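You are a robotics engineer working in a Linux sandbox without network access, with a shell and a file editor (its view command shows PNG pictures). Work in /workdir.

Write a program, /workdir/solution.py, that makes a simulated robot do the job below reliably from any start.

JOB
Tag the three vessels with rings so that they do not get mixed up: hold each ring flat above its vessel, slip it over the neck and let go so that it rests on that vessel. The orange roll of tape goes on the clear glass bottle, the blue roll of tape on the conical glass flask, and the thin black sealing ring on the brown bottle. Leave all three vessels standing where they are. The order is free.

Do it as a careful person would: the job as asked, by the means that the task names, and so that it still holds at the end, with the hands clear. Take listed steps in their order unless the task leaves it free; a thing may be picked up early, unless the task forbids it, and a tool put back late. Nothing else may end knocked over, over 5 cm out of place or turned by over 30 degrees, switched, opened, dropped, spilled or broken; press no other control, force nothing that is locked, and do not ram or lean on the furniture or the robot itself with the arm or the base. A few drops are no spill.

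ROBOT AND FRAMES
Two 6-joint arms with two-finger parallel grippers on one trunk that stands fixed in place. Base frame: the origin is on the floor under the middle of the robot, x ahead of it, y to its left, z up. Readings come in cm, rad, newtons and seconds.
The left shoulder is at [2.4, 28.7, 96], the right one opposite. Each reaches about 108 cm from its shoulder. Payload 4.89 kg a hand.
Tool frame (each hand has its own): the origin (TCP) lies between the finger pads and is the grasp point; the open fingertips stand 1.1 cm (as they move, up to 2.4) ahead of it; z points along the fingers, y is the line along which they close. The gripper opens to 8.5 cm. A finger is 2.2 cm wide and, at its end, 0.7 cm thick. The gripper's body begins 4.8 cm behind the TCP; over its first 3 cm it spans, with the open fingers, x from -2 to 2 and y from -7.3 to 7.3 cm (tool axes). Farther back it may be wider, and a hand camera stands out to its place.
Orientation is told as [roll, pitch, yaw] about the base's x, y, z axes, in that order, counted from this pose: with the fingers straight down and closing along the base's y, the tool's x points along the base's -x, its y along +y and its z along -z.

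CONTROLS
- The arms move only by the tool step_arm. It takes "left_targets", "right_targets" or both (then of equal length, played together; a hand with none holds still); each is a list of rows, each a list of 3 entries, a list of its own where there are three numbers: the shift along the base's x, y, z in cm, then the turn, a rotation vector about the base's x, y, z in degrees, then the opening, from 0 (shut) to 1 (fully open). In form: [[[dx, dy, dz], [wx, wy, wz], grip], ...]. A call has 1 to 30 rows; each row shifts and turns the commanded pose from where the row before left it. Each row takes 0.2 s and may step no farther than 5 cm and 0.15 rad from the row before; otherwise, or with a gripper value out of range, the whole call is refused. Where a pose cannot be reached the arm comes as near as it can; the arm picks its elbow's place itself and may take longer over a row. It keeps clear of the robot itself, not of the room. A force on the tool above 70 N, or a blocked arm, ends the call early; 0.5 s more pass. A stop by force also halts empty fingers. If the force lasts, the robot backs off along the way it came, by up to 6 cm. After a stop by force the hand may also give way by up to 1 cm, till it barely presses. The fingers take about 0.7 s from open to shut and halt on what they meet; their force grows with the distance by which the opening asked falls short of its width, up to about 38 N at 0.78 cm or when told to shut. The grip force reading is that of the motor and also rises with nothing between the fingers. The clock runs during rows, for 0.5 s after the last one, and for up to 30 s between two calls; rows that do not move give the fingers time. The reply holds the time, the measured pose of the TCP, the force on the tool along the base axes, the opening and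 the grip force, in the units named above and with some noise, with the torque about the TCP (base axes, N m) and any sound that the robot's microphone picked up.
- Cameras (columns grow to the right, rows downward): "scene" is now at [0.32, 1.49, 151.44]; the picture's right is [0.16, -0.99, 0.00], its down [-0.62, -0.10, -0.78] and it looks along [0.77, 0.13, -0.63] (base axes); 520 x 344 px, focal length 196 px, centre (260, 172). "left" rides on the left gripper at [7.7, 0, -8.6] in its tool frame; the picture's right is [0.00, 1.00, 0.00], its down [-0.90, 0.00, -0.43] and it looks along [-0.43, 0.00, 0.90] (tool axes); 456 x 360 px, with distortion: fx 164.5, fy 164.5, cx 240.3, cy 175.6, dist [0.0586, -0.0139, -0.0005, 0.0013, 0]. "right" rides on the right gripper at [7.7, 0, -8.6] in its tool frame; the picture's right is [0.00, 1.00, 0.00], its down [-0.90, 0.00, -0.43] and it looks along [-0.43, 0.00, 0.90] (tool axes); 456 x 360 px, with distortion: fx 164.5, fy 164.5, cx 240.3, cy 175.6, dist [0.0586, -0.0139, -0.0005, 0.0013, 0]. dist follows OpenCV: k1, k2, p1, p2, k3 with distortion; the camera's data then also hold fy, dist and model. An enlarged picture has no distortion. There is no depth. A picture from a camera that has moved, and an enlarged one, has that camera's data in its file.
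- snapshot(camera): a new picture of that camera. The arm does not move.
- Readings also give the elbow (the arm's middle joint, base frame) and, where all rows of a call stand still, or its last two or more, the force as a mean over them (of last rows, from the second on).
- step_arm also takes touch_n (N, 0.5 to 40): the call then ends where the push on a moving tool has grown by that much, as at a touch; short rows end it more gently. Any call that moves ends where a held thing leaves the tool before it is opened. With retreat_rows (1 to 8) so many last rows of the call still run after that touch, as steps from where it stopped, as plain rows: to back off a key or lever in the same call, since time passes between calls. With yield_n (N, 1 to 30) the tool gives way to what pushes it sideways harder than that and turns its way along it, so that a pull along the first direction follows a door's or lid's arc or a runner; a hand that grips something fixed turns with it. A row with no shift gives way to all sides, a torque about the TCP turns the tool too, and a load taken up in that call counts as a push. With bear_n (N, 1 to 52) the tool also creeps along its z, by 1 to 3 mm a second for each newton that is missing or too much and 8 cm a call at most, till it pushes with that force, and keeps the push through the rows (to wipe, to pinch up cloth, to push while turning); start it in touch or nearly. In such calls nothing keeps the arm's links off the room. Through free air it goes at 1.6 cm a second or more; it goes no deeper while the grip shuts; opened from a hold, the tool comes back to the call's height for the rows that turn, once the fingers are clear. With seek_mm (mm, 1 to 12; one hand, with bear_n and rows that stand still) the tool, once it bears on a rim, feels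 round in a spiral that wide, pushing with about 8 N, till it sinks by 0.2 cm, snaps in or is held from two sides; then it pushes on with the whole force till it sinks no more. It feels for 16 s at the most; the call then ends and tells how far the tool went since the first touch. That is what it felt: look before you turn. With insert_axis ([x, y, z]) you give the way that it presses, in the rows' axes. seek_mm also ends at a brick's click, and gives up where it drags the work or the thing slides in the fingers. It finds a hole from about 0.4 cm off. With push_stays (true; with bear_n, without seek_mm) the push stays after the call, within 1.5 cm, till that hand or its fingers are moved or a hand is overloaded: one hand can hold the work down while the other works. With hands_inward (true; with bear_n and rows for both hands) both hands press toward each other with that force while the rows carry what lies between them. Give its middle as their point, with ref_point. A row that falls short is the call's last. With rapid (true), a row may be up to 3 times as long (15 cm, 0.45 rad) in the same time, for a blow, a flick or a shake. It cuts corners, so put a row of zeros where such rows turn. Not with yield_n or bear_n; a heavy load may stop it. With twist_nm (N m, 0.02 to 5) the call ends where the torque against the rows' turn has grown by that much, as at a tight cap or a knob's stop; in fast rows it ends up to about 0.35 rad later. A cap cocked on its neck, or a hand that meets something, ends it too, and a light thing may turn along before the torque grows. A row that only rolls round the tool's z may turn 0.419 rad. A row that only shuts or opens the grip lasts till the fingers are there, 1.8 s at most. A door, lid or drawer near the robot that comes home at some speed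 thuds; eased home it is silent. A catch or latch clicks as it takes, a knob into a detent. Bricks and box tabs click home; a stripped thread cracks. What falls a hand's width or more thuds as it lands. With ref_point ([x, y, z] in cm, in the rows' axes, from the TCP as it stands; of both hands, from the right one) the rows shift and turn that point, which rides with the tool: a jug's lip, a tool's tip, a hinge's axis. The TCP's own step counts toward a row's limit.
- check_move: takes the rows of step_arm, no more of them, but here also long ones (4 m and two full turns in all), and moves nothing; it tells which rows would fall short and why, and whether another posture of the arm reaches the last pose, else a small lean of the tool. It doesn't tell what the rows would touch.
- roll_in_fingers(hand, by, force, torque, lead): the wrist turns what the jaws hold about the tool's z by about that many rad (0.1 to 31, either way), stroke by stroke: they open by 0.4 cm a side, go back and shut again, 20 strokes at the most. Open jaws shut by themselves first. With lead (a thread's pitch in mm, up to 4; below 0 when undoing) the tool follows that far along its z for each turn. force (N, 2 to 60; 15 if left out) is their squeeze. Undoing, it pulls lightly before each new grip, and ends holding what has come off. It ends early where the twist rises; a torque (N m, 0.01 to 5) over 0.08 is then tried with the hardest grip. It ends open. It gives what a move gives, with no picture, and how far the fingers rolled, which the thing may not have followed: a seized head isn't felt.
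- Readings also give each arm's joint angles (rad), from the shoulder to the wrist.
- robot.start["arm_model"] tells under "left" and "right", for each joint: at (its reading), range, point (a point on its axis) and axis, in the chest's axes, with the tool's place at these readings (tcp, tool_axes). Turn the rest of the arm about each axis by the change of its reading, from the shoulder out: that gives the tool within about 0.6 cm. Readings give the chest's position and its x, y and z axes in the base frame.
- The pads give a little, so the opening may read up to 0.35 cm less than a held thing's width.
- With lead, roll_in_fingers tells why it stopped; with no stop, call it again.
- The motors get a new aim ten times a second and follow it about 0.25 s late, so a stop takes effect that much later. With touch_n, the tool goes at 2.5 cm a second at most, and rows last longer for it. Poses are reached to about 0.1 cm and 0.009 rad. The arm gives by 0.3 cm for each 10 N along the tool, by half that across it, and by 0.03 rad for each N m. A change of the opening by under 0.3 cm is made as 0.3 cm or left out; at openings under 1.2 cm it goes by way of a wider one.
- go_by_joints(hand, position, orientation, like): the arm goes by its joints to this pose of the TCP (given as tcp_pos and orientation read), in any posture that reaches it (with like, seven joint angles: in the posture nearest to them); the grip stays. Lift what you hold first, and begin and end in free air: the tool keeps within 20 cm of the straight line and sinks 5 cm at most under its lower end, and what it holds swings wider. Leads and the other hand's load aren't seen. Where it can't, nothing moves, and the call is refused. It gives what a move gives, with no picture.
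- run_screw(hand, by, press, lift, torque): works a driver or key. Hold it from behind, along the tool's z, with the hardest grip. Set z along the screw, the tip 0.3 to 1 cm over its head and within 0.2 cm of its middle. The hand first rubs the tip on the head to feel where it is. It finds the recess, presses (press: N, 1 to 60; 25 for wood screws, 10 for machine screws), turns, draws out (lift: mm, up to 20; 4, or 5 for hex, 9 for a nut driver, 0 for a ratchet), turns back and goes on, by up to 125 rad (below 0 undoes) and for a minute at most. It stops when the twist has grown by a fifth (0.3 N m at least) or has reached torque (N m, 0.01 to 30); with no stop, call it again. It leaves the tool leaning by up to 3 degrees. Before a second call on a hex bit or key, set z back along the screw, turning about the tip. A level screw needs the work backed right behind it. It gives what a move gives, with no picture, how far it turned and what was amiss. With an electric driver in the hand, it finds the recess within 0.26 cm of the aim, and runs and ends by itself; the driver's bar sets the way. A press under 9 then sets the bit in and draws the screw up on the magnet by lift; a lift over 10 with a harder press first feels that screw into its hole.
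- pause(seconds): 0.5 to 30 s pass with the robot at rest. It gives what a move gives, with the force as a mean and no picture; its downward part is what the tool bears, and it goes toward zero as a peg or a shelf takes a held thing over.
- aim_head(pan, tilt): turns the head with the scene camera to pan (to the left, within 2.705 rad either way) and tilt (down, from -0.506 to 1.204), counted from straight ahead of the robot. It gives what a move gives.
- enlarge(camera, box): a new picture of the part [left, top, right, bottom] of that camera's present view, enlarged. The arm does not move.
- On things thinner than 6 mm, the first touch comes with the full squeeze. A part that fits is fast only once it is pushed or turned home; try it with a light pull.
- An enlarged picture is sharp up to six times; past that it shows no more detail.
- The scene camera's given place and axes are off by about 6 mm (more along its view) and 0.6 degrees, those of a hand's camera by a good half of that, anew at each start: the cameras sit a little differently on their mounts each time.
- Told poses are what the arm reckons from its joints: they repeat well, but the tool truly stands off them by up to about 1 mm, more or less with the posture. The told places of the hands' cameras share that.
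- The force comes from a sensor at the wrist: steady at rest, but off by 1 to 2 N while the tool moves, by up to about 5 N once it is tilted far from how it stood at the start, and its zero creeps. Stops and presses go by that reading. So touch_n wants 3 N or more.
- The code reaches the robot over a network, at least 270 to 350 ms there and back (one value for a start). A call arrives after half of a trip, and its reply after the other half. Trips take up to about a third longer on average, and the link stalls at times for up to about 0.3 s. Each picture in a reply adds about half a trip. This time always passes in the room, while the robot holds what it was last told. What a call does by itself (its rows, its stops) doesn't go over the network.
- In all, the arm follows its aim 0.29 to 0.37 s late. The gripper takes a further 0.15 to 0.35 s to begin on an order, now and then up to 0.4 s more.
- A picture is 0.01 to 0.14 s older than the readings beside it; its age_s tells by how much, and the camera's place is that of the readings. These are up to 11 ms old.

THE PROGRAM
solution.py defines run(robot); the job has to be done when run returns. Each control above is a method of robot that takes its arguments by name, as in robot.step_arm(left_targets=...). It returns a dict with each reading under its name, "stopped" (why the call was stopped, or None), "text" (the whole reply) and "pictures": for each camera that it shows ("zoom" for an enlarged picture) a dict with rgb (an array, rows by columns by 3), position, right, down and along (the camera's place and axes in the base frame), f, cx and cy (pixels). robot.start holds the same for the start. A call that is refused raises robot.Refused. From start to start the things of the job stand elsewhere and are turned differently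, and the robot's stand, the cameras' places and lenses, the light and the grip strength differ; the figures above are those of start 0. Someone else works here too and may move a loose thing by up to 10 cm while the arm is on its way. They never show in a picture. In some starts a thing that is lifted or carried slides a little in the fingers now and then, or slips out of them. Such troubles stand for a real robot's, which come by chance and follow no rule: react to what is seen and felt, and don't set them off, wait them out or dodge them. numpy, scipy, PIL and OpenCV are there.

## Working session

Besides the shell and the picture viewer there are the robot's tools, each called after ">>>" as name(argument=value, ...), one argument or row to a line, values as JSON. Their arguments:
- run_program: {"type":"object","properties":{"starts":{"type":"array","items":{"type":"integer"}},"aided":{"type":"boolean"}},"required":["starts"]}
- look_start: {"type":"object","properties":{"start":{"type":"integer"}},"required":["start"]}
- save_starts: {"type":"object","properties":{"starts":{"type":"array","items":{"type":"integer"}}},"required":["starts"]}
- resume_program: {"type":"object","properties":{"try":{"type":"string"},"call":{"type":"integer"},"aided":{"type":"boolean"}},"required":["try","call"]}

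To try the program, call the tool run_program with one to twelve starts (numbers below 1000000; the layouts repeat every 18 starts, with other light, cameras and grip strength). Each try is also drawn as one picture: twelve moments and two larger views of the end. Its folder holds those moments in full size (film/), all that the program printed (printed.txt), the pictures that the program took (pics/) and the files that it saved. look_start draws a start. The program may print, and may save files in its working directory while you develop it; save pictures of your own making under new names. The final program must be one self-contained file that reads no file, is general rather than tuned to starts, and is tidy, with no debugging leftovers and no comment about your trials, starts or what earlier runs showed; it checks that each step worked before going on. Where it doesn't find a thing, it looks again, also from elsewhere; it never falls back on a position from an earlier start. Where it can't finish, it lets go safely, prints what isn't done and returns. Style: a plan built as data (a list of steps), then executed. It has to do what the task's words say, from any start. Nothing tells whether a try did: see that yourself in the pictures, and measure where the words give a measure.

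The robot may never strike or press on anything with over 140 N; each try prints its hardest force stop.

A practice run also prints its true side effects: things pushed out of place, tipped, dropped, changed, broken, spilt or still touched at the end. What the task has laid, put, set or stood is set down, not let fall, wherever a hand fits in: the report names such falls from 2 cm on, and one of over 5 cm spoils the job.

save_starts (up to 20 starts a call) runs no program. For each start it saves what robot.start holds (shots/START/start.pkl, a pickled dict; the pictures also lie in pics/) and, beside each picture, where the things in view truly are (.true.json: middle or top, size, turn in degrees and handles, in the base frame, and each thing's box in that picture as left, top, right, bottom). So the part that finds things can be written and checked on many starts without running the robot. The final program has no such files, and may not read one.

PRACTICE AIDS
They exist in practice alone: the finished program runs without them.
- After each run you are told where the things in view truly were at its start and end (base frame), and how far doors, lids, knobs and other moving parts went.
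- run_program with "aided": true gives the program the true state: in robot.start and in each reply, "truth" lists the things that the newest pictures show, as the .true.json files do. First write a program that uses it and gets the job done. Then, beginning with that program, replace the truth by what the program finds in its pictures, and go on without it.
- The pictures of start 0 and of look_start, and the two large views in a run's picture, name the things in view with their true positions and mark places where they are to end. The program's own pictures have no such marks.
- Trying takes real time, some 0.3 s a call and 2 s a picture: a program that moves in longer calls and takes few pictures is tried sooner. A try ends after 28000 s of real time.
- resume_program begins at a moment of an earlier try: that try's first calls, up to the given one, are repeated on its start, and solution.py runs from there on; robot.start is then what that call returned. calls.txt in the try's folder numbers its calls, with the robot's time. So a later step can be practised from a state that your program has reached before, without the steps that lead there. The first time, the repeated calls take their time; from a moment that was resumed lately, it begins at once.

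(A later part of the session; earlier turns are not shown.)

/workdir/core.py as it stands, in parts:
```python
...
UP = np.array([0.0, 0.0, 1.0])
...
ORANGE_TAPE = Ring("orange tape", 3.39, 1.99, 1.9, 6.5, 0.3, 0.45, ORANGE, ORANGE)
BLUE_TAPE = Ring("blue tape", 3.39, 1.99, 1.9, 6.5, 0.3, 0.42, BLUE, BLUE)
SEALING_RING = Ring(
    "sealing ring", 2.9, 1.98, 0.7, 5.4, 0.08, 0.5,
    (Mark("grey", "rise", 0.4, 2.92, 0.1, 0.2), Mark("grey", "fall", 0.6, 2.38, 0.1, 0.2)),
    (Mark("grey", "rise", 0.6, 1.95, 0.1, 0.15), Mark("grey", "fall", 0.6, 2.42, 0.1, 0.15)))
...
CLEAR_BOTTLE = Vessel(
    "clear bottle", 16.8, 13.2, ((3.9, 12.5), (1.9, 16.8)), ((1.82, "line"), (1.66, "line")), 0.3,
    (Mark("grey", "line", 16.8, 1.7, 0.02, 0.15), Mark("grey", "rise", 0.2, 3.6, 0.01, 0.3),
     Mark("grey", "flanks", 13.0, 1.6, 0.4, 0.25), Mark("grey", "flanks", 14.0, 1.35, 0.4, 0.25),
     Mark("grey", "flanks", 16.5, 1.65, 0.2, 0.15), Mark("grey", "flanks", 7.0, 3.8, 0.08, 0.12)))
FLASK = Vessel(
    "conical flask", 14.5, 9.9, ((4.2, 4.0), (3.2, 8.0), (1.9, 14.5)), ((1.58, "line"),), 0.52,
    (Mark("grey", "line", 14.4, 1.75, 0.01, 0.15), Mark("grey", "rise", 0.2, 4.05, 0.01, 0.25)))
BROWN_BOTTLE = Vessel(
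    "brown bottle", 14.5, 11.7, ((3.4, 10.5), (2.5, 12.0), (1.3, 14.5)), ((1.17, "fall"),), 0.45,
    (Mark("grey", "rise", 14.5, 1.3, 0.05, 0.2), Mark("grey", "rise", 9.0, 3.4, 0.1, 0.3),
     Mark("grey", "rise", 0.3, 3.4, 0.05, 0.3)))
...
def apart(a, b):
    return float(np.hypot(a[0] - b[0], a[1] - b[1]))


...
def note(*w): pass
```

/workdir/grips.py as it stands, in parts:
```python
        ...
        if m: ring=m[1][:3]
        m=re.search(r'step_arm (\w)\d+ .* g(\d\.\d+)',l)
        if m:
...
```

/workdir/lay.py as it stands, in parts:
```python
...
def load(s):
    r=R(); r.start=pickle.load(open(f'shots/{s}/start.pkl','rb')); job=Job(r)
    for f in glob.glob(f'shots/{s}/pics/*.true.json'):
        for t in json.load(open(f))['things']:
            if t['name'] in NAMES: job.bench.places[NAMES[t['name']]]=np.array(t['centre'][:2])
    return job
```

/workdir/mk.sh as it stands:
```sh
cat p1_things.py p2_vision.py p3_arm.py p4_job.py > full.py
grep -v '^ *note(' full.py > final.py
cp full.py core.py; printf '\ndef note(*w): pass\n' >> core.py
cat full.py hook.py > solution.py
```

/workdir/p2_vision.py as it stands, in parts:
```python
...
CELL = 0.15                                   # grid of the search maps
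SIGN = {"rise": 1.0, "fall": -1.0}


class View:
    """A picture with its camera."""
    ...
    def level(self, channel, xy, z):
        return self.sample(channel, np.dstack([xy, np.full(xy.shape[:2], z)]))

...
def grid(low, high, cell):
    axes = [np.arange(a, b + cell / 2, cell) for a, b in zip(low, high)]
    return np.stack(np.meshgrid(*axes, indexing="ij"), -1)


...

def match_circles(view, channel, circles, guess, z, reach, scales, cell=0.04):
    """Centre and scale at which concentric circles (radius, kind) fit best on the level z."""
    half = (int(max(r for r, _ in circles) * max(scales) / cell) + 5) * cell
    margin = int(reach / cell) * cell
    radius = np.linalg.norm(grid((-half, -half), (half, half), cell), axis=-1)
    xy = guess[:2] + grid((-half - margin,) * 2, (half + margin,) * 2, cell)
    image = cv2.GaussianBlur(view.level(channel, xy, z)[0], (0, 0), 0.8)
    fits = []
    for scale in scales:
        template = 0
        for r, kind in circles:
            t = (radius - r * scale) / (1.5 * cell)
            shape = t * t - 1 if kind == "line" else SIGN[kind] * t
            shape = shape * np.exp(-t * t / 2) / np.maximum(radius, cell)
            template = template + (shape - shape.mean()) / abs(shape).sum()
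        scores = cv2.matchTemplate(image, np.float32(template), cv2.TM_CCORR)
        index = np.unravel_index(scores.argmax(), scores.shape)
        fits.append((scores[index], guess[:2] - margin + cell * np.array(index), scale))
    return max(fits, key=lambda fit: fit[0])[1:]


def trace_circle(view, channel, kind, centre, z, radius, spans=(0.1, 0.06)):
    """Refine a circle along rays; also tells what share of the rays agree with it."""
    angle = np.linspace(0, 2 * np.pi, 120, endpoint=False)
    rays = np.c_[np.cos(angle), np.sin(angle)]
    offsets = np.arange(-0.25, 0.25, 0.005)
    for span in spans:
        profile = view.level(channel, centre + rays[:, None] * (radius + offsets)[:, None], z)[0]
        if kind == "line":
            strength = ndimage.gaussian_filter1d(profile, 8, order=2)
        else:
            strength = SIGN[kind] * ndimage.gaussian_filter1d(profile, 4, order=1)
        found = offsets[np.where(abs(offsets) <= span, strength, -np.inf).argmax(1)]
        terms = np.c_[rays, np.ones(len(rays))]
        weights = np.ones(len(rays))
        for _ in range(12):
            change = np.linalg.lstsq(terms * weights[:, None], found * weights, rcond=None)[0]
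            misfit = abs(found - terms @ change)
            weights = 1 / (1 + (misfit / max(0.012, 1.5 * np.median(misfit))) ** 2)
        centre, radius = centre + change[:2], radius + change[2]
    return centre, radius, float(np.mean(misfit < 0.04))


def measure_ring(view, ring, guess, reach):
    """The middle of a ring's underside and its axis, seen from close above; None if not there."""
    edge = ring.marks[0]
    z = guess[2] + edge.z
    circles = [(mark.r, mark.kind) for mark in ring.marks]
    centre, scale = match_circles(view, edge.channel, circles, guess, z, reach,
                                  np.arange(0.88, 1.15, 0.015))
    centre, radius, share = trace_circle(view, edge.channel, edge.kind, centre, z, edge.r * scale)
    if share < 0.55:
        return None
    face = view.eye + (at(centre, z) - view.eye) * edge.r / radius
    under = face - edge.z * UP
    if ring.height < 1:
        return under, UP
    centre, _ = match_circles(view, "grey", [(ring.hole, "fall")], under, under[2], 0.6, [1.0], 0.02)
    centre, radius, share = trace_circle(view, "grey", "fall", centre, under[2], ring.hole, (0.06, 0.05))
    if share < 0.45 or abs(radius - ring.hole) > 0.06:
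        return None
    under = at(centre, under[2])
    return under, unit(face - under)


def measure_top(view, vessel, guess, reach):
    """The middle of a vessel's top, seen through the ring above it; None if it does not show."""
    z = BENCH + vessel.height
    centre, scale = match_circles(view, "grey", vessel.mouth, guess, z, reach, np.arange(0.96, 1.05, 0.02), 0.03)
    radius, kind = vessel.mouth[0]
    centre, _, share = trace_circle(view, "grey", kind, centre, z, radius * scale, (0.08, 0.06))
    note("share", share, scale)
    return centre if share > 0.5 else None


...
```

>>> run_program(
  starts=[39,40,41],
  aided=true,
)

```text
start 39: the program ran to its end; ended at 252 s after 156 calls; force stops 0; side effects: none; picture: runs/020_start39/film.png
truly, at the start (base frame, cm): polyimide tape middle [62.9, 10.2, 90.9], turned 108.0 degrees; di water bottle middle [73.8, -12.2, 98.4], turned -58.0 degrees; blue cleanroom tape middle [62.9, 20.3, 90.9], turned -174.0 degrees; conical flask middle [75.5, 1.7, 97.2], turned -117.0 degrees; vacuum centring ring middle [69.2, -31.7, 90.3], turned -104.0 degrees; anisole bottle middle [72.5, 23.9, 97.2], turned 104.0 degrees
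truly, at the end (base frame, cm): polyimide tape middle [62.9, 10.2, 90.9], turned 108.0 degrees; di water bottle middle [73.8, -12.2, 98.4], turned -58.0 degrees; blue cleanroom tape middle [61.5, 29.2, 90.9], turned -176.0 degrees; conical flask middle [75.5, 1.7, 97.2], turned -117.0 degrees; vacuum centring ring middle [69.2, -31.7, 90.3], turned -104.0 degrees; anisole bottle middle [73.5, 23.5, 97.2], turned 106.0 degrees; bonder logbook cover middle [72.9, 47.5, 91.0], turned to -0.0 degrees (shut 0.0, open 175.0); bonder logbook middle [73.0, 47.9, 90.5], turned -100.0 degrees; wire bonder bond lever middle [94.2, 34.0, 101.1], turned to -0.0 degrees (shut 0.0, open 50.0)
truly, parts that move: bonder logbook cover turns from 0 (shut) to 175 (open) degrees: -0 at the start, -0 to -0 on the way, -0 at the end; wire bonder bond lever turns from 0 (shut) to 50 (open) degrees: -0 at the start, -0 to -0 on the way, -0 at the end

start 40: the program ran to its end; ended at 289 s after 186 calls; force stops 0; side effects: none; picture: runs/020_start40/film.png
truly, at the start (base frame, cm): polyimide tape middle [59.8, -4.5, 90.9], turned -71.0 degrees; di water bottle middle [76.2, -26.3, 98.4], turned -5.0 degrees; blue cleanroom tape middle [80.2, 22.2, 90.9], turned 141.0 degrees; conical flask middle [63.0, -21.4, 97.2], turned 3.0 degrees; vacuum centring ring middle [68.1, 4.2, 90.3], turned -89.0 degrees; anisole bottle middle [76.9, 6.2, 97.2], turned 11.0 degrees; run sheet of lot A middle [71.0, -42.0, 90.0], its own corners [[59.6, -36.2, 90.0], [61.6, -50.8, 90.0], [82.4, -47.9, 90.1], [80.4, -33.2, 90.0]], 100% lying open
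truly, at the end (base frame, cm): polyimide tape middle [59.8, -4.5, 90.9], turned -71.0 degrees; di water bottle middle [76.2, -26.3, 98.4], turned -5.0 degrees; blue cleanroom tape middle [79.2, 23.6, 90.9], turned 119.0 degrees; conical flask middle [63.0, -21.4, 97.2], turned 3.0 degrees; vacuum centring ring middle [68.1, 4.2, 90.3], turned -89.0 degrees; anisole bottle middle [76.9, 6.2, 97.2], turned 11.0 degrees; wire bonder bond lever middle [94.2, 44.0, 101.1], turned to -0.0 degrees (shut 0.0, open 50.0); bonder logbook cover middle [72.9, 44.0, 91.0], turned to -0.0 degrees (shut 0.0, open 175.0); bonder logbook middle [73.0, 44.4, 90.5], turned -100.0 degrees; wire bonder clamp middle [111.5, 37.7, 104.1], turned to 0.0 degrees (shut 0.0, open 60.0); wire bonder middle [114.5, 33.9, 110.2], turned 180.0 degrees; wire bonder cord middle [110.0, 6.9, 91.7]; wire bonder plug middle [110.0, -1.9, 97.5], turned 180.0 degrees
truly, parts that move: bonder logbook cover turns from 0 (shut) to 175 (open) degrees: -0 at the start, -0 to -0 on the way, -0 at the end; wire bonder bond lever turns from 0 (shut) to 50 (open) degrees: -0 at the start, -0 to -0 on the way, -0 at the end; wire bonder clamp turns from 0 (shut) to 60 (open) degrees: 0 at the start, 0 to 0 on the way, 0 at the end

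start 41: the program ran to its end; ended at 283 s after 178 calls; force stops 0; side effects: none; picture: runs/020_start41/film.png
truly, at the start (base frame, cm): polyimide tape middle [64.5, -8.8, 90.9], turned -17.0 degrees; di water bottle middle [80.5, -23.9, 98.4], turned -85.0 degrees; blue cleanroom tape middle [61.6, 2.6, 90.9], turned 106.0 degrees; conical flask middle [81.7, -9.5, 97.2], turned 3.0 degrees; vacuum centring ring middle [59.4, -23.9, 90.3], turned -168.0 degrees; anisole bottle middle [79.7, 7.7, 97.2], turned 50.0 degrees
truly, at the end (base frame, cm): polyimide tape middle [64.5, -8.8, 90.9], turned -17.0 degrees; di water bottle middle [80.5, -23.9, 98.4], turned -85.0 degrees; blue cleanroom tape middle [71.7, -1.8, 90.9], turned 50.0 degrees; conical flask middle [81.7, -9.5, 97.2], turned 3.0 degrees; vacuum centring ring middle [59.4, -23.9, 90.3], turned -168.0 degrees; anisole bottle middle [79.7, 7.7, 97.2], turned 50.0 degrees; wire bonder plug middle [110.0, -6.8, 97.5], turned 180.0 degrees; wire bonder cord middle [110.0, 1.9, 91.7]; bonder logbook cover middle [72.9, 36.7, 91.0], turned to -0.0 degrees (shut 0.0, open 175.0); bonder logbook middle [73.0, 37.1, 90.5], turned -100.0 degrees
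truly, parts that move: bonder logbook cover turns from 0 (shut) to 175 (open) degrees: -0 at the start, -0 to -0 on the way, -0 at the end
```

```bash
cd /workdir && for d in runs/020*; do echo $d; grep -E "LIFT|EDGE" $d/log.txt; done
```

```text
runs/020_start39
  41.7 N LIFT 0.60 0 1:g0.00,f26,dz-1.1,t0 None
  54.3 N LIFT 0.60 0 1:g0.00,f27,dz-1.3,t0 None
  67.5 N LIFT 0 0 1:g0.00,f26,dz-1.1,t0 None
  99.6 N LIFT 0 0 1:g6.52,f32,dz-0.1,t0 3:g6.52,f33,dz0.0,t0 6:g6.52,f33,dz-0.1,t0 9:g6.52,f32,dz-0.0,t0 12:g6.52,f32,dz-0.1,t0 15:g6.52,f33,dz0.0,t0 19:g6.52,f32,dz-0.1,t0 19:g6.52,f32,dz-0.1,t0
 135.4 N LIFT 0 6.30 1:g6.52,f18,dz-0.0,t0 3:g6.52,f18,dz0.1,t0 6:g6.52,f18,dz0.0,t0 9:g6.52,f19,dz0.0,t0 12:g6.52,f18,dz0.1,t0 15:g6.48,f18,dz0.0,t0 19:g6.48,f18,dz0.1,t0 19:g6.48,f18,dz0.1,t0
 172.1 N LIFT 0.60 6.30 1:g6.44,f32,dz-0.0,t0 3:g6.44,f32,dz-0.0,t0 6:g6.44,f32,dz-0.0,t0 9:g6.44,f32,dz0.0,t0 12:g6.32,f0,dz-12.0,t0 15:g6.32,f0,dz-15.1,t0 19:g6.32,f0,dz-19.0,t0 19:g6.32,f0,dz-19.1,t0
 208.2 N LIFT 0.30 0 1:g6.32,f32,dz-0.9,t0 3:g6.28,f32,dz-1.0,t0 6:g6.28,f32,dz-1.0,t0 9:g6.28,f32,dz-1.0,t0 12:g6.28,f32,dz-1.0,t0 15:g6.28,f32,dz-0.9,t0 19:g6.28,f31,dz-1.0,t0 19:g6.28,f32,dz-1.0,t0
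 243.9 N LIFT 0.90 0 1:g6.28,f33,dz-0.1,t0 3:g6.28,f33,dz-0.0,t0 6:g6.28,f32,dz-0.0,t0 9:g6.28,f32,dz-0.1,t0 12:g6.28,f33,dz-0.1,t0 15:g6.28,f33,dz-0.0,t0 19:g6.28,f33,dz-0.1,t0 19:g6.28,f33,dz-0.1,t0
runs/020_start40
  62.4 N LIFT 0.60 0 1:g6.44,f37,dz-0.0,t0 3:g6.44,f36,dz0.0,t0 6:g6.44,f36,dz-0.1,t0 9:g6.44,f36,dz-0.1,t0 12:g6.44,f36,dz-0.1,t0 15:g6.44,f37,dz-0.1,t0 19:g6.44,f36,dz-0.1,t0 19:g6.44,f36,dz-0.0,t0
  87.0 N LIFT 0.60 0 1:g6.44,f37,dz0.0,t0 3:g6.44,f36,dz-0.0,t0 6:g6.44,f36,dz-0.0,t0 9:g4.80,f26,dz-9.1,t0 stopped in row 2 (left hand): the held thing left the tool; 
 110.4 N LIFT 0 0 1:g6.80,f37,dz-0.0,t0 3:g6.72,f34,dz-0.0,t0 6:g6.72,f35,dz-0.1,t0 9:g5.68,f30,dz-9.1,t0 12:g0.00,f30,dz-12.1,t0 None
 141.2 N LIFT 0 0 1:g6.80,f36,dz0.0,t0 3:g6.80,f36,dz-0.0,t0 6:g6.80,f36,dz-0.1,t0 9:g6.80,f36,dz-0.0,t0 12:g6.80,f37,dz-0.0,t0 15:g6.80,f36,dz-0.1,t0 19:g6.80,f36,dz-0.1,t0 19:g6.80,f36,dz-0.1,t0
 176.6 N LIFT 0 6.30 1:g6.80,f18,dz-0.0,t0 3:g6.80,f18,dz-0.0,t0 6:g6.80,f18,dz-0.1,t0 9:g6.80,f18,dz-0.0,t0 12:g6.80,f18,dz-0.1,t0 15:g6.36,f0,dz-15.1,t0 19:g6.36,f0,dz-19.1,t0 19:g6.36,f0,dz-19.0,t0
 210.9 N LIFT 0.60 6.30 1:g6.68,f18,dz0.1,t0 3:g6.68,f18,dz0.1,t0 6:g6.68,f18,dz0.1,t0 9:g6.68,f18,dz0.2,t0 12:g6.68,f18,dz0.1,t0 15:g6.68,f18,dz0.1,t0 19:g6.68,f18,dz0.1,t0 19:g6.68,f17,dz0.1,t0
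 245.8 N LIFT 0.30 0 1:g6.72,f37,dz-0.0,t0 3:g6.72,f37,dz0.1,t0 6:g6.72,f37,dz-0.1,t0 9:g6.72,f37,dz-0.0,t0 12:g6.72,f37,dz-0.1,t0 15:g6.72,f37,dz-0.0,t0 19:g6.68,f37,dz0.0,t0 19:g6.68,f37,dz0.0,t0
 280.6 N LIFT 0.90 0 1:g6.64,f36,dz0.1,t0 3:g6.64,f36,dz0.0,t0 6:g6.64,f37,dz0.1,t0 9:g6.64,f36,dz0.0,t0 12:g6.64,f37,dz0.1,t0 15:g6.64,f36,dz-0.0,t0 19:g6.64,f36,dz0.1,t0 19:g6.64,f36,dz0.0,t0
runs/020_start41
  45.6 N LIFT 0.60 0 1:g0.00,f20,dz-1.0,t0 None
  77.3 N LIFT 0.60 0 1:g6.27,f25,dz0.0,t0 3:g6.27,f25,dz-0.1,t0 6:g6.27,f25,dz-0.0,t0 9:g6.27,f24,dz-0.0,t0 12:g6.27,f25,dz-0.0,t0 15:g6.27,f25,dz-0.1,t0 19:g6.27,f24,dz-0.1,t0 19:g6.27,f25,dz-0.1,t0
 113.0 N LIFT 0 0 1:g6.27,f25,dz0.0,t0 3:g6.27,f24,dz-0.0,t0 6:g6.27,f25,dz-0.0,t0 9:g6.27,f24,dz-0.1,t0 12:g6.27,f25,dz-0.1,t0 15:g6.27,f25,dz-0.0,t0 19:g6.27,f25,dz-0.1,t0 19:g6.27,f25,dz-0.0,t0
 148.5 N LIFT 0 0 1:g6.27,f25,dz-0.0,t0 3:g6.27,f24,dz-0.1,t0 6:g6.27,f25,dz-0.0,t0 9:g6.27,f25,dz-0.0,t0 12:g6.27,f24,dz-0.0,t0 15:g6.27,f25,dz-0.0,t0 19:g6.27,f25,dz0.0,t0 19:g6.27,f24,dz0.0,t0
 183.2 N LIFT 0 6.30 1:g6.31,f0,dz-1.1,t0 3:g6.31,f0,dz-3.1,t0 6:g6.31,f0,dz-6.1,t0 9:g6.31,f0,dz-9.0,t0 12:g6.31,f0,dz-12.1,t0 15:g6.31,f0,dz-15.1,t0 19:g6.31,f0,dz-19.0,t0 19:g6.31,f0,dz-19.0,t0
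 218.7 N LIFT 0.60 6.30 1:g6.31,f0,dz-1.0,t0 3:g6.31,f0,dz-3.0,t0 6:g6.31,f0,dz-6.0,t0 9:g6.31,f0,dz-9.0,t0 12:g6.31,f0,dz-12.1,t0 15:g6.31,f0,dz-15.0,t0 19:g6.31,f0,dz-19.0,t0 19:g6.31,f0,dz-19.0,t0
 244.2 N LIFT 0.30 0 1:g6.27,f25,dz-0.0,t0 3:g6.27,f25,dz0.0,t0 6:g5.17,f20,dz-6.1,t0 9:g0.00,f20,dz-9.1,t0 None
 275.4 N LIFT 0.90 0 1:g6.57,f24,dz0.0,t0 3:g6.57,f24,dz-0.1,t0 6:g6.57,f25,dz-0.1,t0 9:g6.57,f24,dz-0.1,t0 12:g6.57,f25,dz-0.0,t0 15:g6.57,f25,dz-0.1,t0 19:g6.57,f25,dz-0.1,t0 19:g6.57,f24,dz-0.0,t0
```

```bash
cd /workdir && for d in runs/020*; do echo $d; grep -B2 -A3 "left the tool" $d/log.txt | cut -c1-170 | sed 's/step_arm //; s/STOP stopped in row/STOP/' | grep -E "blu|STOP|^--"; done; sed -n 1,12p runs/020_start39/log.txt | cut -c1-200; grep -n "blu" runs/020_start39/log.txt | sed -n 2,8p | cut -c1-200
```

```text
runs/020_start39
 159.4 C95 l2 [61.64, 28.62, 101.4] [-0.002, 0.702, -1.908] F[-1.4, -0.7, -2.5] g6.44 | blu 61.5 28.3 100 177 0  
 162.7 C97 l2 [61.59, 28.56, 104.34] [0.0, 0.7, -1.908] F[-1.3, -1.2, -1.9] g6.32 | blu 61.4 29.2 90.9 -178 0 STOP 2 (left hand): the held thing l
runs/020_start40
  82.8 C45 l2 [80.54, 22.25, 98.36] [-0.002, 0.695, -2.747] F[0.7, 0.3, -2.1] g6.44 | blu 80.3 22.1 96.9 140 0  
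  85.7 C47 l2 [80.57, 22.23, 101.38] [-0.002, 0.696, -2.747] F[1.0, 0.2, -1.8] g4.80 | blu 79.2 23.5 91.4 -160 8 STOP 2 (left hand): the held thin
  87.0 C48 pause | blu 79.3 23.2 90.9 -160 0  
--
 103.6 C59 l2 [78.99, 23.11, 98.39] [-0.002, 0.695, -2.747] F[0.9, 0.3, -1.9] g6.72 | blu 79.2 23.2 96.9 -164 0  
 106.4 C61 l2 [79.0, 23.09, 101.42] [-0.002, 0.696, -2.748] F[0.9, 0.3, -1.6] g5.68 | blu 79.1 22.7 91 -158 1 STOP 2 (left hand): the held thing l
 107.7 C62 pause | blu 79.1 22.7 90.9 -158 0  
--
 167.5 C103 l2 [78.91, 22.6, 104.38] [0.0, 0.697, -2.746] F[1.3, 0.4, -2.0] g6.80 | blu 79.2 22.7 102.9 -158 0  
 170.2 C105 l2 [78.83, 22.6, 107.38] [0.0, 0.698, -2.746] F[0.9, 0.5, -1.7] g6.36 | blu 79.8 23.8 91.6 147 7 STOP 2 (left hand): the held thing le
 171.5 C106 pause | blu 79.8 24 90.9 149 0  
--
 282.3 C183 l4 [80.37, 24.1, 95.55] [0.003, 0.695, -2.744] F[0.9, 0.6, -1.4] g4.60 | blu 79.6 22.6 90.9 118 0 STOP 4 (left hand): the held thing l
 284.9 C184 l19 [80.35, 24.13, 94.43] [0.002, 0.695, -2.744] F[1.4, 0.1, -0.5] g0.00  STOP 9 (left hand): the force on the tool changed by as much
 287.2 C185 l2 [80.35, 24.12, 94.43] [0.002, 0.693, -2.744] F[0.9, 0.4, -1.1] g8.52 | blu 79.2 23.6 90.9 119 0  
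runs/020_start41
 237.3 C147 r1 [70.64, -0.85, 95.3] [-0.001, 0.698, 3.014] F[0.0, -1.4, 0.6] g6.27 | blu 70.7 -0.8 93.9 106 0  
 240.2 C149 r2 [70.64, -0.82, 98.38] [-0.002, 0.7, 3.014] F[-0.3, -0.8, 1.3] g5.17 | blu 71.7 -1.9 91 49 0 STOP 2 (right hand): the held thing lef
 241.5 C150 pause | blu 71.7 -1.9 90.9 49 0  
   0.0 C0 start | org 62.9 10.2 90.9 108 0; clr 73.8 -12.2 98.4 -58 0; blu 62.9 20.3 90.9 -174 0; fla 75.5 1.7 97.2 -117 0; seal 69.2 -31.7 90.3 -104 0; brn 72.5 23.9 97.2 104 0  
   4.9 C1 step_arm l20 [44.73, 43.45, 142.3] [0.002, 0.801, 2.144] F[0.0, -1.9, 0.4] g8.51   
  10.3 C2 step_arm r22 [44.68, -43.41, 142.32] [-0.002, 0.803, -2.147] F[-0.2, -0.6, -0.3] g8.51   
  11.7 C3 aim_head   
  11.7 C4 snapshot   
  11.7 C5 enlarge   
  11.7 C6 enlarge   
  11.7 C7 enlarge   
  11.7 C8 enlarge   
  11.7 C9 enlarge   
  11.7 C10 enlarge   
  11.7 N found brown bottle [72.16 23.64] 0.62
15:  11.7 N worn blue tape [77.68 3.93] 0.02
16:  11.7 N found blue tape [62.68 20.20] 0.71
24:  34.1 C14 step_arm l4 [63.02, 20.62, 96.34] [-0.002, 0.701, -1.908] F[-2.0, -0.6, -1.1] g8.51 | blu 63 25.5 90.9 -174 0  
25:  36.7 C15 step_arm l8 [63.03, 20.61, 92.42] [-0.002, 0.7, -1.909] F[-2.2, -0.5, -1.7] g8.51 | blu 63.1 28.7 90.9 -176 0  
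39:  57.1 C27 step_arm l2 [63.28, 28.92, 93.59] [-0.002, 0.7, -1.908] F[-1.9, -0.9, -1.7] g8.51 | blu 63.6 28.6 90.9 -178 0; brn 73 23.7 97.2 104 0  
48:  69.9 C35 step_arm l2 [63.51, 28.31, 93.41] [-0.002, 0.701, -1.908] F[-1.8, -0.9, -1.5] g8.51 | blu 61.5 28.2 90.9 177 0; brn 73.5 23.5 97.2 106 0  
53:  78.1 C40 step_arm l2 [61.43, 27.9, 92.39] [0.0, 0.702, -1.908] F[-2.1, -1.1, -1.6] g6.52 | blu 61.5 28.2 91 177 0  
```

```bash
cd /workdir && python3 - <<'E'
s=open('p2_vision.py').read()
a=s.index('def match_circles'); b=s.index('def trace_circle')
s=s[:a]+'''def match_circles(view, channel, circles, guess, z, reach, scales, cell=0.04):
    """Where concentric circles (radius, kind) fit best on the level z: (score, centre, scale).

    Faint edges count as much as strong ones, so that a whole circle wins over a bright arc.
    """
    half = (int(max(r for r, _ in circles) * max(scales) / cell) + 5) * cell
    margin = int(reach / cell) * cell
    radius = np.linalg.norm(grid((-half, -half), (half, half), cell), axis=-1)
    xy = guess[:2] + grid((-half - margin,) * 2, (half + margin,) * 2, cell)
    image = view.level(channel, xy, z)[0]
    image = np.tanh((cv2.GaussianBlur(image, (0, 0), 0.8) - cv2.GaussianBlur(image, (0, 0), 3)) / FAINT[channel])
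    fits = []
    for scale in scales:
        template = 0
        for r, kind in circles:
            t = (radius - r * scale) / (1.5 * cell)
            shape = t * t - 1 if kind == "line" else SIGN[kind] * t
            shape = shape * np.exp(-t * t / 2) / np.maximum(radius, cell)
            template = template + (shape - shape.mean()) / abs(shape).sum() / len(circles)
        scores = cv2.matchTemplate(image, np.float32(template), cv2.TM_CCORR)
        index = np.unravel_index(scores.argmax(), scores.shape)
        fits.append((scores[index], guess[:2] - margin + cell * np.array(index), scale))
    return max(fits, key=lambda fit: fit[0])


'''+s[b:]
s=s.replace('''SIGN = {"rise": 1.0, "fall": -1.0}
''','''SIGN = {"rise": 1.0, "fall": -1.0}
FAINT = {"grey": 0.04, "warm": 0.02}          # the step in each channel that counts as an edge
''')
s=s.replace('''    centre, scale = match_circles(view, edge.channel, circles, guess, z, reach,
                                  np.arange(0.88, 1.15, 0.015))
    centre, radius, share = trace_circle(view, edge.channel, edge.kind, centre, z, edge.r * scale)
    if share < 0.55:''','''    score, centre, scale = match_circles(view, edge.channel, circles, guess, z, reach,
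                                         np.arange(0.88, 1.15, 0.015))
    centre, radius, share = trace_circle(view, edge.channel, edge.kind, centre, z, edge.r * scale)
    note("face", score, share, scale)
    if share < 0.55:''')
s=s.replace('''    centre, _ = match_circles(view, "grey", [(ring.hole, "fall")], under, under[2], 0.6, [1.0], 0.02)
    centre, radius, share = trace_circle(view, "grey", "fall", centre, under[2], ring.hole, (0.06, 0.05))
''','''    score, centre, _ = match_circles(view, "grey", [(ring.hole, "fall")], under, under[2], 0.6, [1.0], 0.02)
    centre, radius, share = trace_circle(view, "grey", "fall", centre, under[2], ring.hole, (0.06, 0.05))
    note("under", score, share, radius)
''')
s=s.replace('''    centre, scale = match_circles(view, "grey", vessel.mouth, guess, z, reach, np.arange(0.96, 1.05, 0.02), 0.03)
''','''    score, centre, scale = match_circles(view, "grey", vessel.mouth, guess, z, reach,
                                         np.arange(0.94, 1.07, 0.02), 0.03)
''').replace('note("share", share, scale)','note("share", score, share, scale)')
open('p2_vision.py','w').write(s)
E
sh mk.sh; cat > t_top.py <<'E'
import pickle,sys,re,numpy as np,core
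from core import *
N=[]; core.note=lambda *w:N.append(w)
V={'fla':(FLASK,'blu',BLUE_TAPE),'clr':(CLEAR_BOTTLE,'org',ORANGE_TAPE),'brn':(BROWN_BOTTLE,'seal',SEALING_RING)}
rng=np.random.default_rng(0)
for d in sys.argv[1:]:
    for t,c,p,T,_ in pickle.load(open(d+'/pics.pkl','rb')):
        if c=='scene': continue
        v=View(p)
        for k,(ves,rk,ring) in V.items():
            if rk in T and k in T and T[rk][2]>104.5 and apart(T[rk],T[k])<6 and apart(v.eye,T[rk])<2.5 and v.eye[2]<130:
                N.clear(); h=T[rk][2]-ring.height/2-90-ves.height
                g=np.array(T[k][:2])+rng.uniform(-1,1,2)*(1 if h>3 else .2)
                top=measure_top(v,ves,g,2.0 if h>3 else 1.1)
                far=measure_top(v,ves,g+(4,4),1.5)
                m=measure_ring(v,ring,np.array(T[rk][:3])-ring.height/2*UP,1.2)
                print(d[-2:],k,'h%.1f off%.1f'%(h,apart(T[rk],T[k])),'err',None if top is None else '%.2f'%apart(top,T[k]),' | '.join(' '.join('%.2f'%x for x in n[1:]) for n in N),None if m is None else np.round(m[1][:2]*57,1))
E
python3 t_top.py runs/019* | sort -k2,2 -s
```

```text
36 brn h5.0 off0.8 err 0.36 0.82 1.00 1.02 | 0.06 0.68 1.02 | 0.65 0.82 1.03 [0. 0.]
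36 brn h2.2 off0.0 err 0.38 0.83 1.00 1.00 | 0.11 0.61 0.94 | 0.63 0.89 1.02 [0. 0.]
36 brn h1.0 off0.0 err 0.40 0.92 1.00 1.00 | 0.10 0.61 0.96 | 0.65 0.86 1.03 [0. 0.]
37 brn h5.0 off0.5 err 0.54 0.75 1.00 1.00 | 0.11 0.68 0.98 | 0.73 0.99 1.02 [0. 0.]
37 brn h2.1 off0.1 err 0.53 0.89 1.00 1.00 | 0.10 0.64 0.94 | 0.73 0.99 1.02 [0. 0.]
37 brn h0.9 off0.1 err 0.53 0.94 1.00 1.00 | 0.10 0.67 1.06 | 0.72 0.99 1.02 [0. 0.]
38 brn h4.9 off0.6 err 0.33 0.73 0.98 1.00 | 0.12 0.56 0.94 | 0.57 0.91 1.02 [0. 0.]
38 brn h2.4 off0.2 err 0.33 0.79 1.00 1.00 | 0.12 0.63 1.06 | 0.57 0.88 1.00 [0. 0.]
38 brn h1.2 off0.2 err 0.32 0.89 1.00 1.00 | 0.11 0.53 0.96 | 0.58 0.91 1.02 [0. 0.]
39 brn h4.9 off0.4 err 0.27 0.58 1.00 1.00 | 0.08 0.57 1.06 | 0.63 0.89 1.00 [0. 0.]
39 brn h2.2 off2.5 err 0.09 0.27 0.59 1.02 | 0.08 0.50 0.98 | 0.62 0.88 1.00 [0. 0.]
39 brn h1.0 off4.1 err 0.21 0.29 0.71 1.00 | 0.02 0.68 1.02 | 0.61 0.87 1.00 [0. 0.]
39 brn h4.7 off0.6 err 0.49 0.68 1.00 1.00 | 0.07 0.52 1.06 | 0.57 0.88 1.00 [0. 0.]
39 brn h2.4 off0.1 err 0.50 0.74 1.00 1.00 | 0.10 0.69 0.94 | 0.58 0.87 1.02 [0. 0.]
39 brn h1.2 off0.1 err 0.48 0.89 1.00 1.00 | 0.09 0.53 1.06 | 0.59 0.88 1.02 [0. 0.]
40 brn h5.0 off0.7 err 0.11 0.90 1.00 0.96 | 0.10 0.58 1.02 | 0.64 0.85 0.94 [0. 0.]
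40 brn h2.2 off0.1 err 0.14 0.93 1.00 0.94 | 0.10 0.62 0.96 | 0.64 0.85 0.94 [0. 0.]
40 brn h1.1 off0.1 err 0.15 0.96 1.00 0.94 | 0.10 0.48 0.94 | 0.64 0.87 0.94 [0. 0.]
41 brn h4.9 off0.5 err 0.65 0.90 1.00 1.00 | 0.10 0.63 1.06 | 0.62 0.86 1.02 [0. 0.]
41 brn h2.5 off0.1 err 0.64 0.92 1.00 1.00 | 0.10 0.64 1.00 | 0.61 0.89 1.00 [0. 0.]
41 brn h1.2 off0.1 err 0.65 0.95 1.00 1.00 | 0.08 0.63 1.04 | 0.61 0.86 1.02 [0. 0.]
44 brn h4.9 off0.8 err 0.21 0.81 1.00 1.00 | 0.10 0.63 1.06 | 0.62 0.95 1.00 [0. 0.]
44 brn h2.1 off0.1 err 0.22 0.77 1.00 1.00 | 0.10 0.57 0.96 | 0.64 0.91 0.99 [0. 0.]
44 brn h0.9 off0.1 err 0.22 0.89 1.00 0.98 | 0.10 0.68 0.94 | 0.65 0.90 0.99 [0. 0.]
51 brn h5.0 off0.6 err 0.31 0.85 1.00 0.98 | 0.09 0.46 1.04 | 0.65 0.88 0.99 [0. 0.]
51 brn h2.2 off0.1 err 0.31 0.90 1.00 0.98 | 0.10 0.53 1.06 | 0.66 0.88 0.99 [0. 0.]
51 brn h1.1 off0.1 err 0.30 0.92 1.00 0.98 | 0.09 0.53 1.06 | 0.65 0.89 0.99 [0. 0.]
36 clr h4.9 off0.5 err 0.41 0.63 1.00 1.02 | 0.05 0.60 1.02 | 0.65 0.97 1.02 | 0.63 0.95 2.01 [-0.  -0.8]
36 clr h2.2 off0.1 err 0.40 0.65 1.00 1.02 | 0.05 0.65 1.04 | 0.65 0.97 1.02 | 0.65 1.00 2.01 [-0.1  0.3]
36 clr h1.0 off0.1 err 0.45 0.70 1.00 1.02 | 0.04 0.55 1.06 | 0.67 0.97 1.02 | 0.72 1.00 2.01 [-0.   0.3]
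36 clr h0.8 off0.0 err 0.46 0.71 1.00 1.02 | 0.04 0.51 1.06 | 0.64 0.97 1.02 | 0.69 1.00 2.01 [-1.  -0.8]
37 clr h5.0 off1.0 err 0.43 0.60 0.99 1.00 | 0.06 0.52 1.06 | 0.71 0.99 1.00 | 0.55 0.98 2.01 [-0.1 -1. ]
37 clr h2.2 off0.1 err 0.43 0.74 1.00 1.00 | 0.04 0.57 1.06 | 0.66 0.98 1.00 | 0.70 1.00 2.01 [-0.1 -0.2]
37 clr h0.8 off0.1 err 0.42 0.74 1.00 1.00 | 0.07 0.49 1.06 | 0.68 1.00 1.00 | 0.72 1.00 2.01 [-0.1 -0.2]
37 clr h0.8 off0.1 err 0.42 0.79 1.00 1.00 | 0.03 0.63 1.06 | 0.69 0.99 1.00 | 0.72 1.00 2.01 [0.  0.3]
38 clr h4.9 off0.4 err 0.22 0.62 1.00 1.02 | 0.03 0.46 1.06 | 0.62 0.97 1.03 | 0.74 1.00 2.00 [-0.2 -1.1]
38 clr h2.2 off0.0 err 0.24 0.64 1.00 1.04 | 0.03 0.65 0.94 | 0.61 0.99 1.03 | 0.68 1.00 2.01 [ 0.4 -0.2]
38 clr h0.9 off0.1 err 0.26 0.69 1.00 1.04 | 0.03 0.62 0.94 | 0.59 0.98 1.03 | 0.67 1.00 2.01 [ 0.5 -0.2]
38 clr h0.8 off0.1 err 0.24 0.71 1.00 1.04 | 0.02 0.57 1.00 | 0.61 0.97 1.03 | 0.72 1.00 2.01 [-0.3 -0.2]
39 clr h4.9 off0.6 err 0.28 0.62 0.99 1.00 | 0.05 0.47 1.04 | 0.59 0.93 0.99 | 0.42 1.00 2.02 [0.7 0.6]
39 clr h2.2 off0.1 err 0.28 0.62 1.00 1.00 | 0.03 0.61 1.04 | 0.56 0.91 0.99 | 0.41 1.00 2.02 [0.3 0.1]
39 clr h0.9 off0.1 err 0.29 0.61 1.00 0.98 | 0.02 0.60 1.00 | 0.54 0.95 0.99 | 0.44 1.00 2.03 [0.3 0.1]
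39 clr h0.8 off0.3 err 0.28 0.57 1.00 1.00 | 0.02 0.58 1.06 | 0.52 0.86 0.99 | 0.45 0.89 2.03 [-0.5  0.3]
40 clr h4.9 off0.7 err 0.39 0.79 1.00 1.00 | 0.06 0.58 0.94 | 0.64 0.94 1.00 | 0.73 0.99 2.00 [ 1.  -0.5]
40 clr h2.2 off0.1 err 0.42 0.77 1.00 1.00 | 0.04 0.52 1.06 | 0.63 0.98 1.00 | 0.78 1.00 2.00 [0.4 0. ]
40 clr h1.2 off0.1 err 0.43 0.75 1.00 1.00 | 0.05 0.58 1.04 | 0.61 0.97 0.99 | 0.79 1.00 2.01 [0.5 0. ]
40 clr h0.8 off0.1 err 0.43 0.79 1.00 1.00 | 0.04 0.62 1.04 | 0.65 0.99 0.99 | 0.82 1.00 2.00 [-0.1 -0.1]
41 clr h4.9 off0.2 err 0.33 0.75 1.00 1.02 | 0.04 0.55 1.06 | 0.60 0.97 1.03 | 0.60 1.00 2.01 [ 0.3 -1.1]
41 clr h2.2 off0.0 err 0.31 0.75 1.00 1.02 | 0.04 0.50 1.06 | 0.57 0.98 1.03 | 0.68 1.00 2.01 [0.3 0.1]
41 clr h1.0 off0.0 err 0.30 0.69 1.00 1.02 | 0.04 0.47 1.04 | 0.58 0.98 1.03 | 0.71 1.00 2.01 [0.3 0.1]
41 clr h0.8 off0.1 err 0.35 0.76 1.00 1.02 | 0.04 0.54 1.02 | 0.56 0.98 1.03 | 0.63 1.00 2.01 [-0.2  0.1]
44 clr h4.9 off0.1 err 0.25 0.61 1.00 1.00 | 0.03 0.50 1.06 | 0.67 0.99 0.99 | 0.65 1.00 2.01 [ 0.1 -1. ]
44 clr h2.0 off0.1 err 0.23 0.65 1.00 0.98 | 0.03 0.55 0.94 | 0.69 1.00 0.97 | 0.67 1.00 2.01 [-0.7  0.1]
44 clr h0.7 off0.1 err 0.25 0.65 1.00 0.98 | 0.03 0.60 0.94 | 0.68 1.00 0.99 | 0.70 1.00 2.01 [-0.2  0.1]
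44 clr h0.8 off0.1 err 0.27 0.63 1.00 0.98 | 0.03 0.49 1.06 | 0.68 1.00 0.97 | 0.71 1.00 2.01 [-0.3  0.1]
51 clr h4.9 off1.1 err 0.28 0.54 0.84 0.98 | 0.05 0.66 1.06 | 0.62 0.97 0.97 | 0.63 0.95 2.01 [ 0.  -0.9]
51 clr h2.2 off0.1 err 0.28 0.79 1.00 0.98 | 0.07 0.52 0.94 | 0.60 0.97 0.97 | 0.71 1.00 2.01 [-0.  -0.4]
51 clr h0.9 off0.1 err 0.28 0.73 1.00 0.98 | 0.07 0.64 0.96 | 0.60 1.00 0.97 | 0.64 1.00 2.01 [-0.   0.1]
51 clr h0.8 off0.0 err 0.27 0.75 1.00 0.98 | 0.07 0.57 0.94 | 0.58 0.98 0.97 | 0.69 1.00 2.01 [-0.1 -0.3]
36 fla h5.0 off0.3 err 0.24 0.85 1.00 1.00 | 0.11 0.47 0.94 | 0.49 0.96 1.00 | 0.41 1.00 2.02 [0.7 0.4]
36 fla h2.2 off0.3 err 0.24 0.88 1.00 1.00 | 0.12 0.61 0.94 | 0.49 0.98 1.00 | 0.45 1.00 2.02 [0.1 0.3]
36 fla h1.0 off0.3 err 0.24 0.85 1.00 1.00 | 0.10 0.57 1.00 | 0.48 0.97 1.00 | 0.53 0.98 2.01 [-0.   0.4]
36 fla h0.8 off0.1 err 0.24 0.86 1.00 1.00 | 0.12 0.53 1.00 | 0.47 0.96 1.00 | 0.51 1.00 2.02 [-0.2 -0.3]
36 fla h0.8 off0.3 err 0.30 0.87 1.00 1.00 | 0.09 0.57 0.96 | 0.50 0.96 1.00 | 0.45 0.99 2.02 [ 0.2 -0.3]
37 fla h5.0 off0.5 err 0.46 0.90 1.00 1.00 | 0.10 0.54 0.94 | 0.69 0.97 1.00 | 0.87 1.00 2.00 [-0.  -0.4]
37 fla h2.0 off0.0 err 0.47 0.91 1.00 1.00 | 0.05 0.53 0.96 | 0.70 0.97 1.00 | 0.81 1.00 1.99 [0.  0.2]
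37 fla h0.8 off0.0 err 0.47 0.86 1.00 1.00 | 0.05 0.55 0.98 | 0.72 0.98 1.00 | 0.87 1.00 1.99 [-0.   0.2]
37 fla h0.8 off0.1 err 0.46 0.88 1.00 1.00 | 0.05 0.54 0.94 | 0.70 0.97 1.00 | 0.84 1.00 2.00 [-0.  -0.4]
38 fla h5.0 off0.4 err 0.32 0.87 1.00 1.00 | 0.10 0.55 1.02 | 0.68 0.92 1.00 | 0.76 1.00 2.00 [-0.2  0.3]
38 fla h2.1 off0.2 err 0.34 0.87 1.00 1.00 | 0.09 0.53 1.00 | 0.68 0.94 1.00 | 0.77 0.99 2.00 [-0.2 -0.2]
38 fla h1.0 off0.2 err 0.31 0.91 1.00 1.00 | 0.07 0.57 0.98 | 0.68 0.97 1.00 | 0.72 0.97 2.00 [-0.1 -0.2]
38 fla h0.8 off0.1 err 0.33 0.86 1.00 1.00 | 0.06 0.63 0.96 | 0.68 0.93 1.00 | 0.79 0.97 2.00 [ 0.2 -0.3]
40 fla h5.0 off0.4 err 0.08 0.87 1.00 0.94 | 0.08 0.55 1.02 | 0.53 0.99 0.93 | 0.78 0.99 2.00 [-0.  -0.6]
40 fla h2.3 off0.1 err 0.10 0.91 1.00 0.94 | 0.08 0.61 1.02 | 0.51 0.96 0.93 | 0.67 0.95 2.00 [-0. -0.]
40 fla h1.1 off0.1 err 0.09 0.90 1.00 0.94 | 0.08 0.52 0.96 | 0.50 0.98 0.91 | 0.76 1.00 2.00 [-0.2 -0.2]
40 fla h0.8 off0.1 err 0.09 0.89 1.00 0.94 | 0.08 0.46 0.98 | 0.50 0.96 0.91 | 0.59 0.97 2.00 [ 0.4 -0.1]
41 fla h4.8 off0.2 err 0.38 0.88 1.00 1.02 | 0.10 0.57 0.98 | 0.51 0.95 1.03 | 0.81 1.00 2.00 [-3.4  1.2]
41 fla h2.2 off0.1 err 0.42 0.88 1.00 1.02 | 0.07 0.52 0.94 | 0.60 0.90 1.03 | 0.85 1.00 1.99 [ 0.2 -0.3]
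41 fla h0.8 off0.1 err 0.42 0.89 1.00 1.02 | 0.08 0.63 1.04 | 0.58 0.97 1.02 | 0.80 1.00 1.99 [-2.8  1. ]
41 fla h0.8 off0.1 err 0.44 0.88 1.00 1.02 | 0.08 0.58 1.06 | 0.61 0.92 1.02 | 0.87 1.00 1.99 [-0.   0.3]
44 fla h5.0 off0.6 err 0.24 0.91 1.00 0.98 | 0.13 0.52 0.94 | 0.54 0.93 0.97 | 0.64 1.00 2.01 [0.4 0.2]
44 fla h2.3 off0.1 err 0.21 0.92 1.00 0.98 | 0.12 0.60 1.04 | 0.56 0.96 0.97 | 0.62 0.97 2.01 [-0.2  0.2]
44 fla h1.0 off0.1 err 0.20 0.87 1.00 0.98 | 0.12 0.60 0.98 | 0.55 0.92 0.97 | 0.74 0.93 2.01 [-0.2  0.2]
44 fla h0.8 off0.1 err 0.20 0.84 1.00 0.98 | 0.12 0.59 0.96 | 0.55 0.91 0.97 | 0.69 0.93 2.01 [-0.3  0. ]
51 fla h5.0 off0.4 err 0.21 0.91 1.00 0.98 | 0.05 0.52 0.96 | 0.60 0.95 0.96 | 0.82 1.00 2.00 [-0.2  0.1]
51 fla h2.3 off0.1 err 0.25 0.87 1.00 0.98 | 0.08 0.52 0.94 | 0.62 0.95 0.97 | 0.74 0.98 2.00 [-0.3  0.1]
51 fla h1.0 off0.1 err 0.22 0.86 1.00 0.96 | 0.06 0.57 0.96 | 0.64 0.92 0.97 | 0.79 0.97 1.99 [ 0.  -0.2]
51 fla h0.8 off0.1 err 0.25 0.87 1.00 0.96 | 0.06 0.66 0.98 | 0.56 0.96 0.97 | 0.78 1.00 1.99 [0.1 0.1]
```

```bash
cd /workdir && grep -v "enlarge *$" runs/019_start41/log.txt | sed -n '25,52p' | cut -c1-165 | sed 's/step_arm //; s/STOP stopped in row/STOP/' | grep -v share;  grep -v "enlarge *$" runs/018_start21/log.txt | sed -n '20,34p' | cut -c1-165 | sed 's/step_arm //'
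```

```text
  50.3 N near blue tape [61.91 2.45] 0.87 [0.05 -0.10]
  53.3 C21 r2 [61.54, 2.57, 92.38] [0.004, 0.695, 3.018] F[-0.1, -0.9, 1.8] g6.27 | blu 61.6 2.6 91 106 0  
  56.3 C22 r10 [61.57, 2.56, 111.42] [0.004, 0.695, 3.018] F[-0.2, -0.8, 0.6] g6.27 | blu 61.6 2.6 109.9 106 3  
  58.6 C23 r7 [81.49, -9.41, 111.89] [0.002, 0.695, 2.897] F[-0.6, -0.8, 0.8] g6.27 | blu 81.5 -9.4 110.4 99 3  
  59.7 C24 r1 [81.49, -9.41, 111.84] [0.004, 0.696, 2.897] F[-0.4, -0.5, 0.3] g6.27 | blu 81.5 -9.4 110.3 99 3  
  59.7 N gauge [-1.46 0.01 2.30] [-3.40 1.16]
  59.7 N top [81.99 -9.63] [0.25 -0.18]
  61.8 C26 r3 [81.82, -9.64, 109.27] [-0.002, 0.63, 2.894] F[-0.5, -0.7, 0.4] g6.27 | blu 81.8 -9.6 107.7 99 0  
  61.8 N gauge [-1.44 0.01 2.25] [0.23 -0.26]
  61.8 N top [82.02 -9.67] [0.03 -0.03]
  63.7 C28 r2 [81.87, -9.61, 107.96] [0.007, 0.634, 2.899] F[0.1, -0.8, 0.5] g6.27 | blu 81.8 -9.5 106.4 99 3  
  63.7 C29 enlarge | blu 81.8 -9.6 106.3 99 3  
  63.7 N gauge [-1.44 0.01 2.41] [-2.80 1.08]
  63.7 N top [82.02 -9.67] [0.00 -0.00]
  65.4 C30 r1 [81.81, -9.97, 108.11] [0.0, 0.581, 2.894] F[0.2, -0.5, 0.3] g6.27 | blu 81.7 -9.9 106.5 99 0  
  68.7 C31 r14 [81.82, -9.95, 107.06] [0.0, 0.581, 2.894] F[0.1, -0.8, 2.0] g6.27 | blu 81.7 -9.9 105.4 99 0 STOP 12 (right hand): the force 
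  68.7 N RIM -0.25
  70.4 C32 r4 [81.82, -9.99, 107.84] [0.0, 0.579, 2.894] F[-0.7, -1.2, -0.6] g6.27 | blu 81.7 -9.9 106.2 99 0  
  71.6 C33 r1 [81.87, -9.63, 107.77] [0.009, 0.581, 2.775] F[-0.2, -0.8, 0.0] g6.27 | blu 81.8 -9.6 106.2 92 0  
  71.6 N gauge [-1.43 0.01 2.37] [-0.01 0.33]
  71.6 N top [82.03 -9.68] [0.01 -0.01]
  73.5 C35 pause   
  77.6 C36 r15 [81.81, -9.94, 107.05] [-0.178, 0.564, 2.674] F[0.0, -1.1, 0.6] g6.27 | blu 81.8 -9.6 105.5 92 9; fla 81.8 -9.5 97.3 3 0 STOP 
  79.6 C37 r4 [81.89, -9.93, 106.91] [-0.161, 0.571, 2.75] F[-0.2, -1.0, 0.5] g6.27 | blu 81.8 -9.6 105.3 96 8  
  47.2 N near blue tape [62.76 20.37] 0.91 [-0.05 -0.05]
  50.4 C22 l2 [62.7, 20.19, 92.37] [-0.003, 0.695, -1.911] F[0.1, 0.6, 0.5] g6.36 | blu 62.8 20.4 91 -174 0  
  53.4 C23 l10 [62.65, 20.21, 111.35] [-0.005, 0.695, -1.911] F[-0.1, 0.6, -1.1] g6.36 | blu 62.8 20.4 109.9 -174 0  
  56.3 C24 l10 [65.59, -1.11, 111.32] [0.0, 0.698, -2.964] F[-0.2, 0.3, -1.0] g6.36 | blu 65.8 -1.1 109.9 126 0  
  56.3 C25 enlarge | blu 65.8 -1.1 110 126 0  
  56.3 N gauge [-1.47 0.04 2.21] [-0.52 0.80]
  56.3 N near conical flask [75.19 1.73] 0.49 [-0.35 0.10]
  58.9 C27 l3 [74.85, 1.71, 111.65] [0.0, 0.7, -2.871] F[-0.3, -0.3, -0.7] g6.36 | blu 75.1 1.8 110.2 131 0  
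  60.5 C28 l3 [74.85, 1.71, 109.1] [-0.014, 0.694, -2.88] F[-0.2, 0.1, -0.2] g6.36 | blu 75.1 1.8 107.7 131 1  
  60.5 N gauge [-1.46 0.04 2.20] [-0.25 -0.00]
  60.5 N top [75.49 1.78] [0.30 0.06]
  62.4 C30 l2 [75.22, 1.71, 107.93] [-0.014, 0.694, -2.88] F[-0.1, -0.2, -0.2] g6.27 | blu 75.5 1.9 106.4 128 4  
  62.4 N gauge [-1.39 0.01 2.38] [-3.68 -1.30]
  62.4 N top [75.49 1.79] [0.01 0.01]
  65.9 C32 l11 [75.26, 1.46, 106.96] [-0.012, 0.639, -2.878] F[0.0, 0.2, 1.1] g6.27 | blu 75.5 1.6 105.4 129 1 STOP stopped in row 11 (left hand): the force
```

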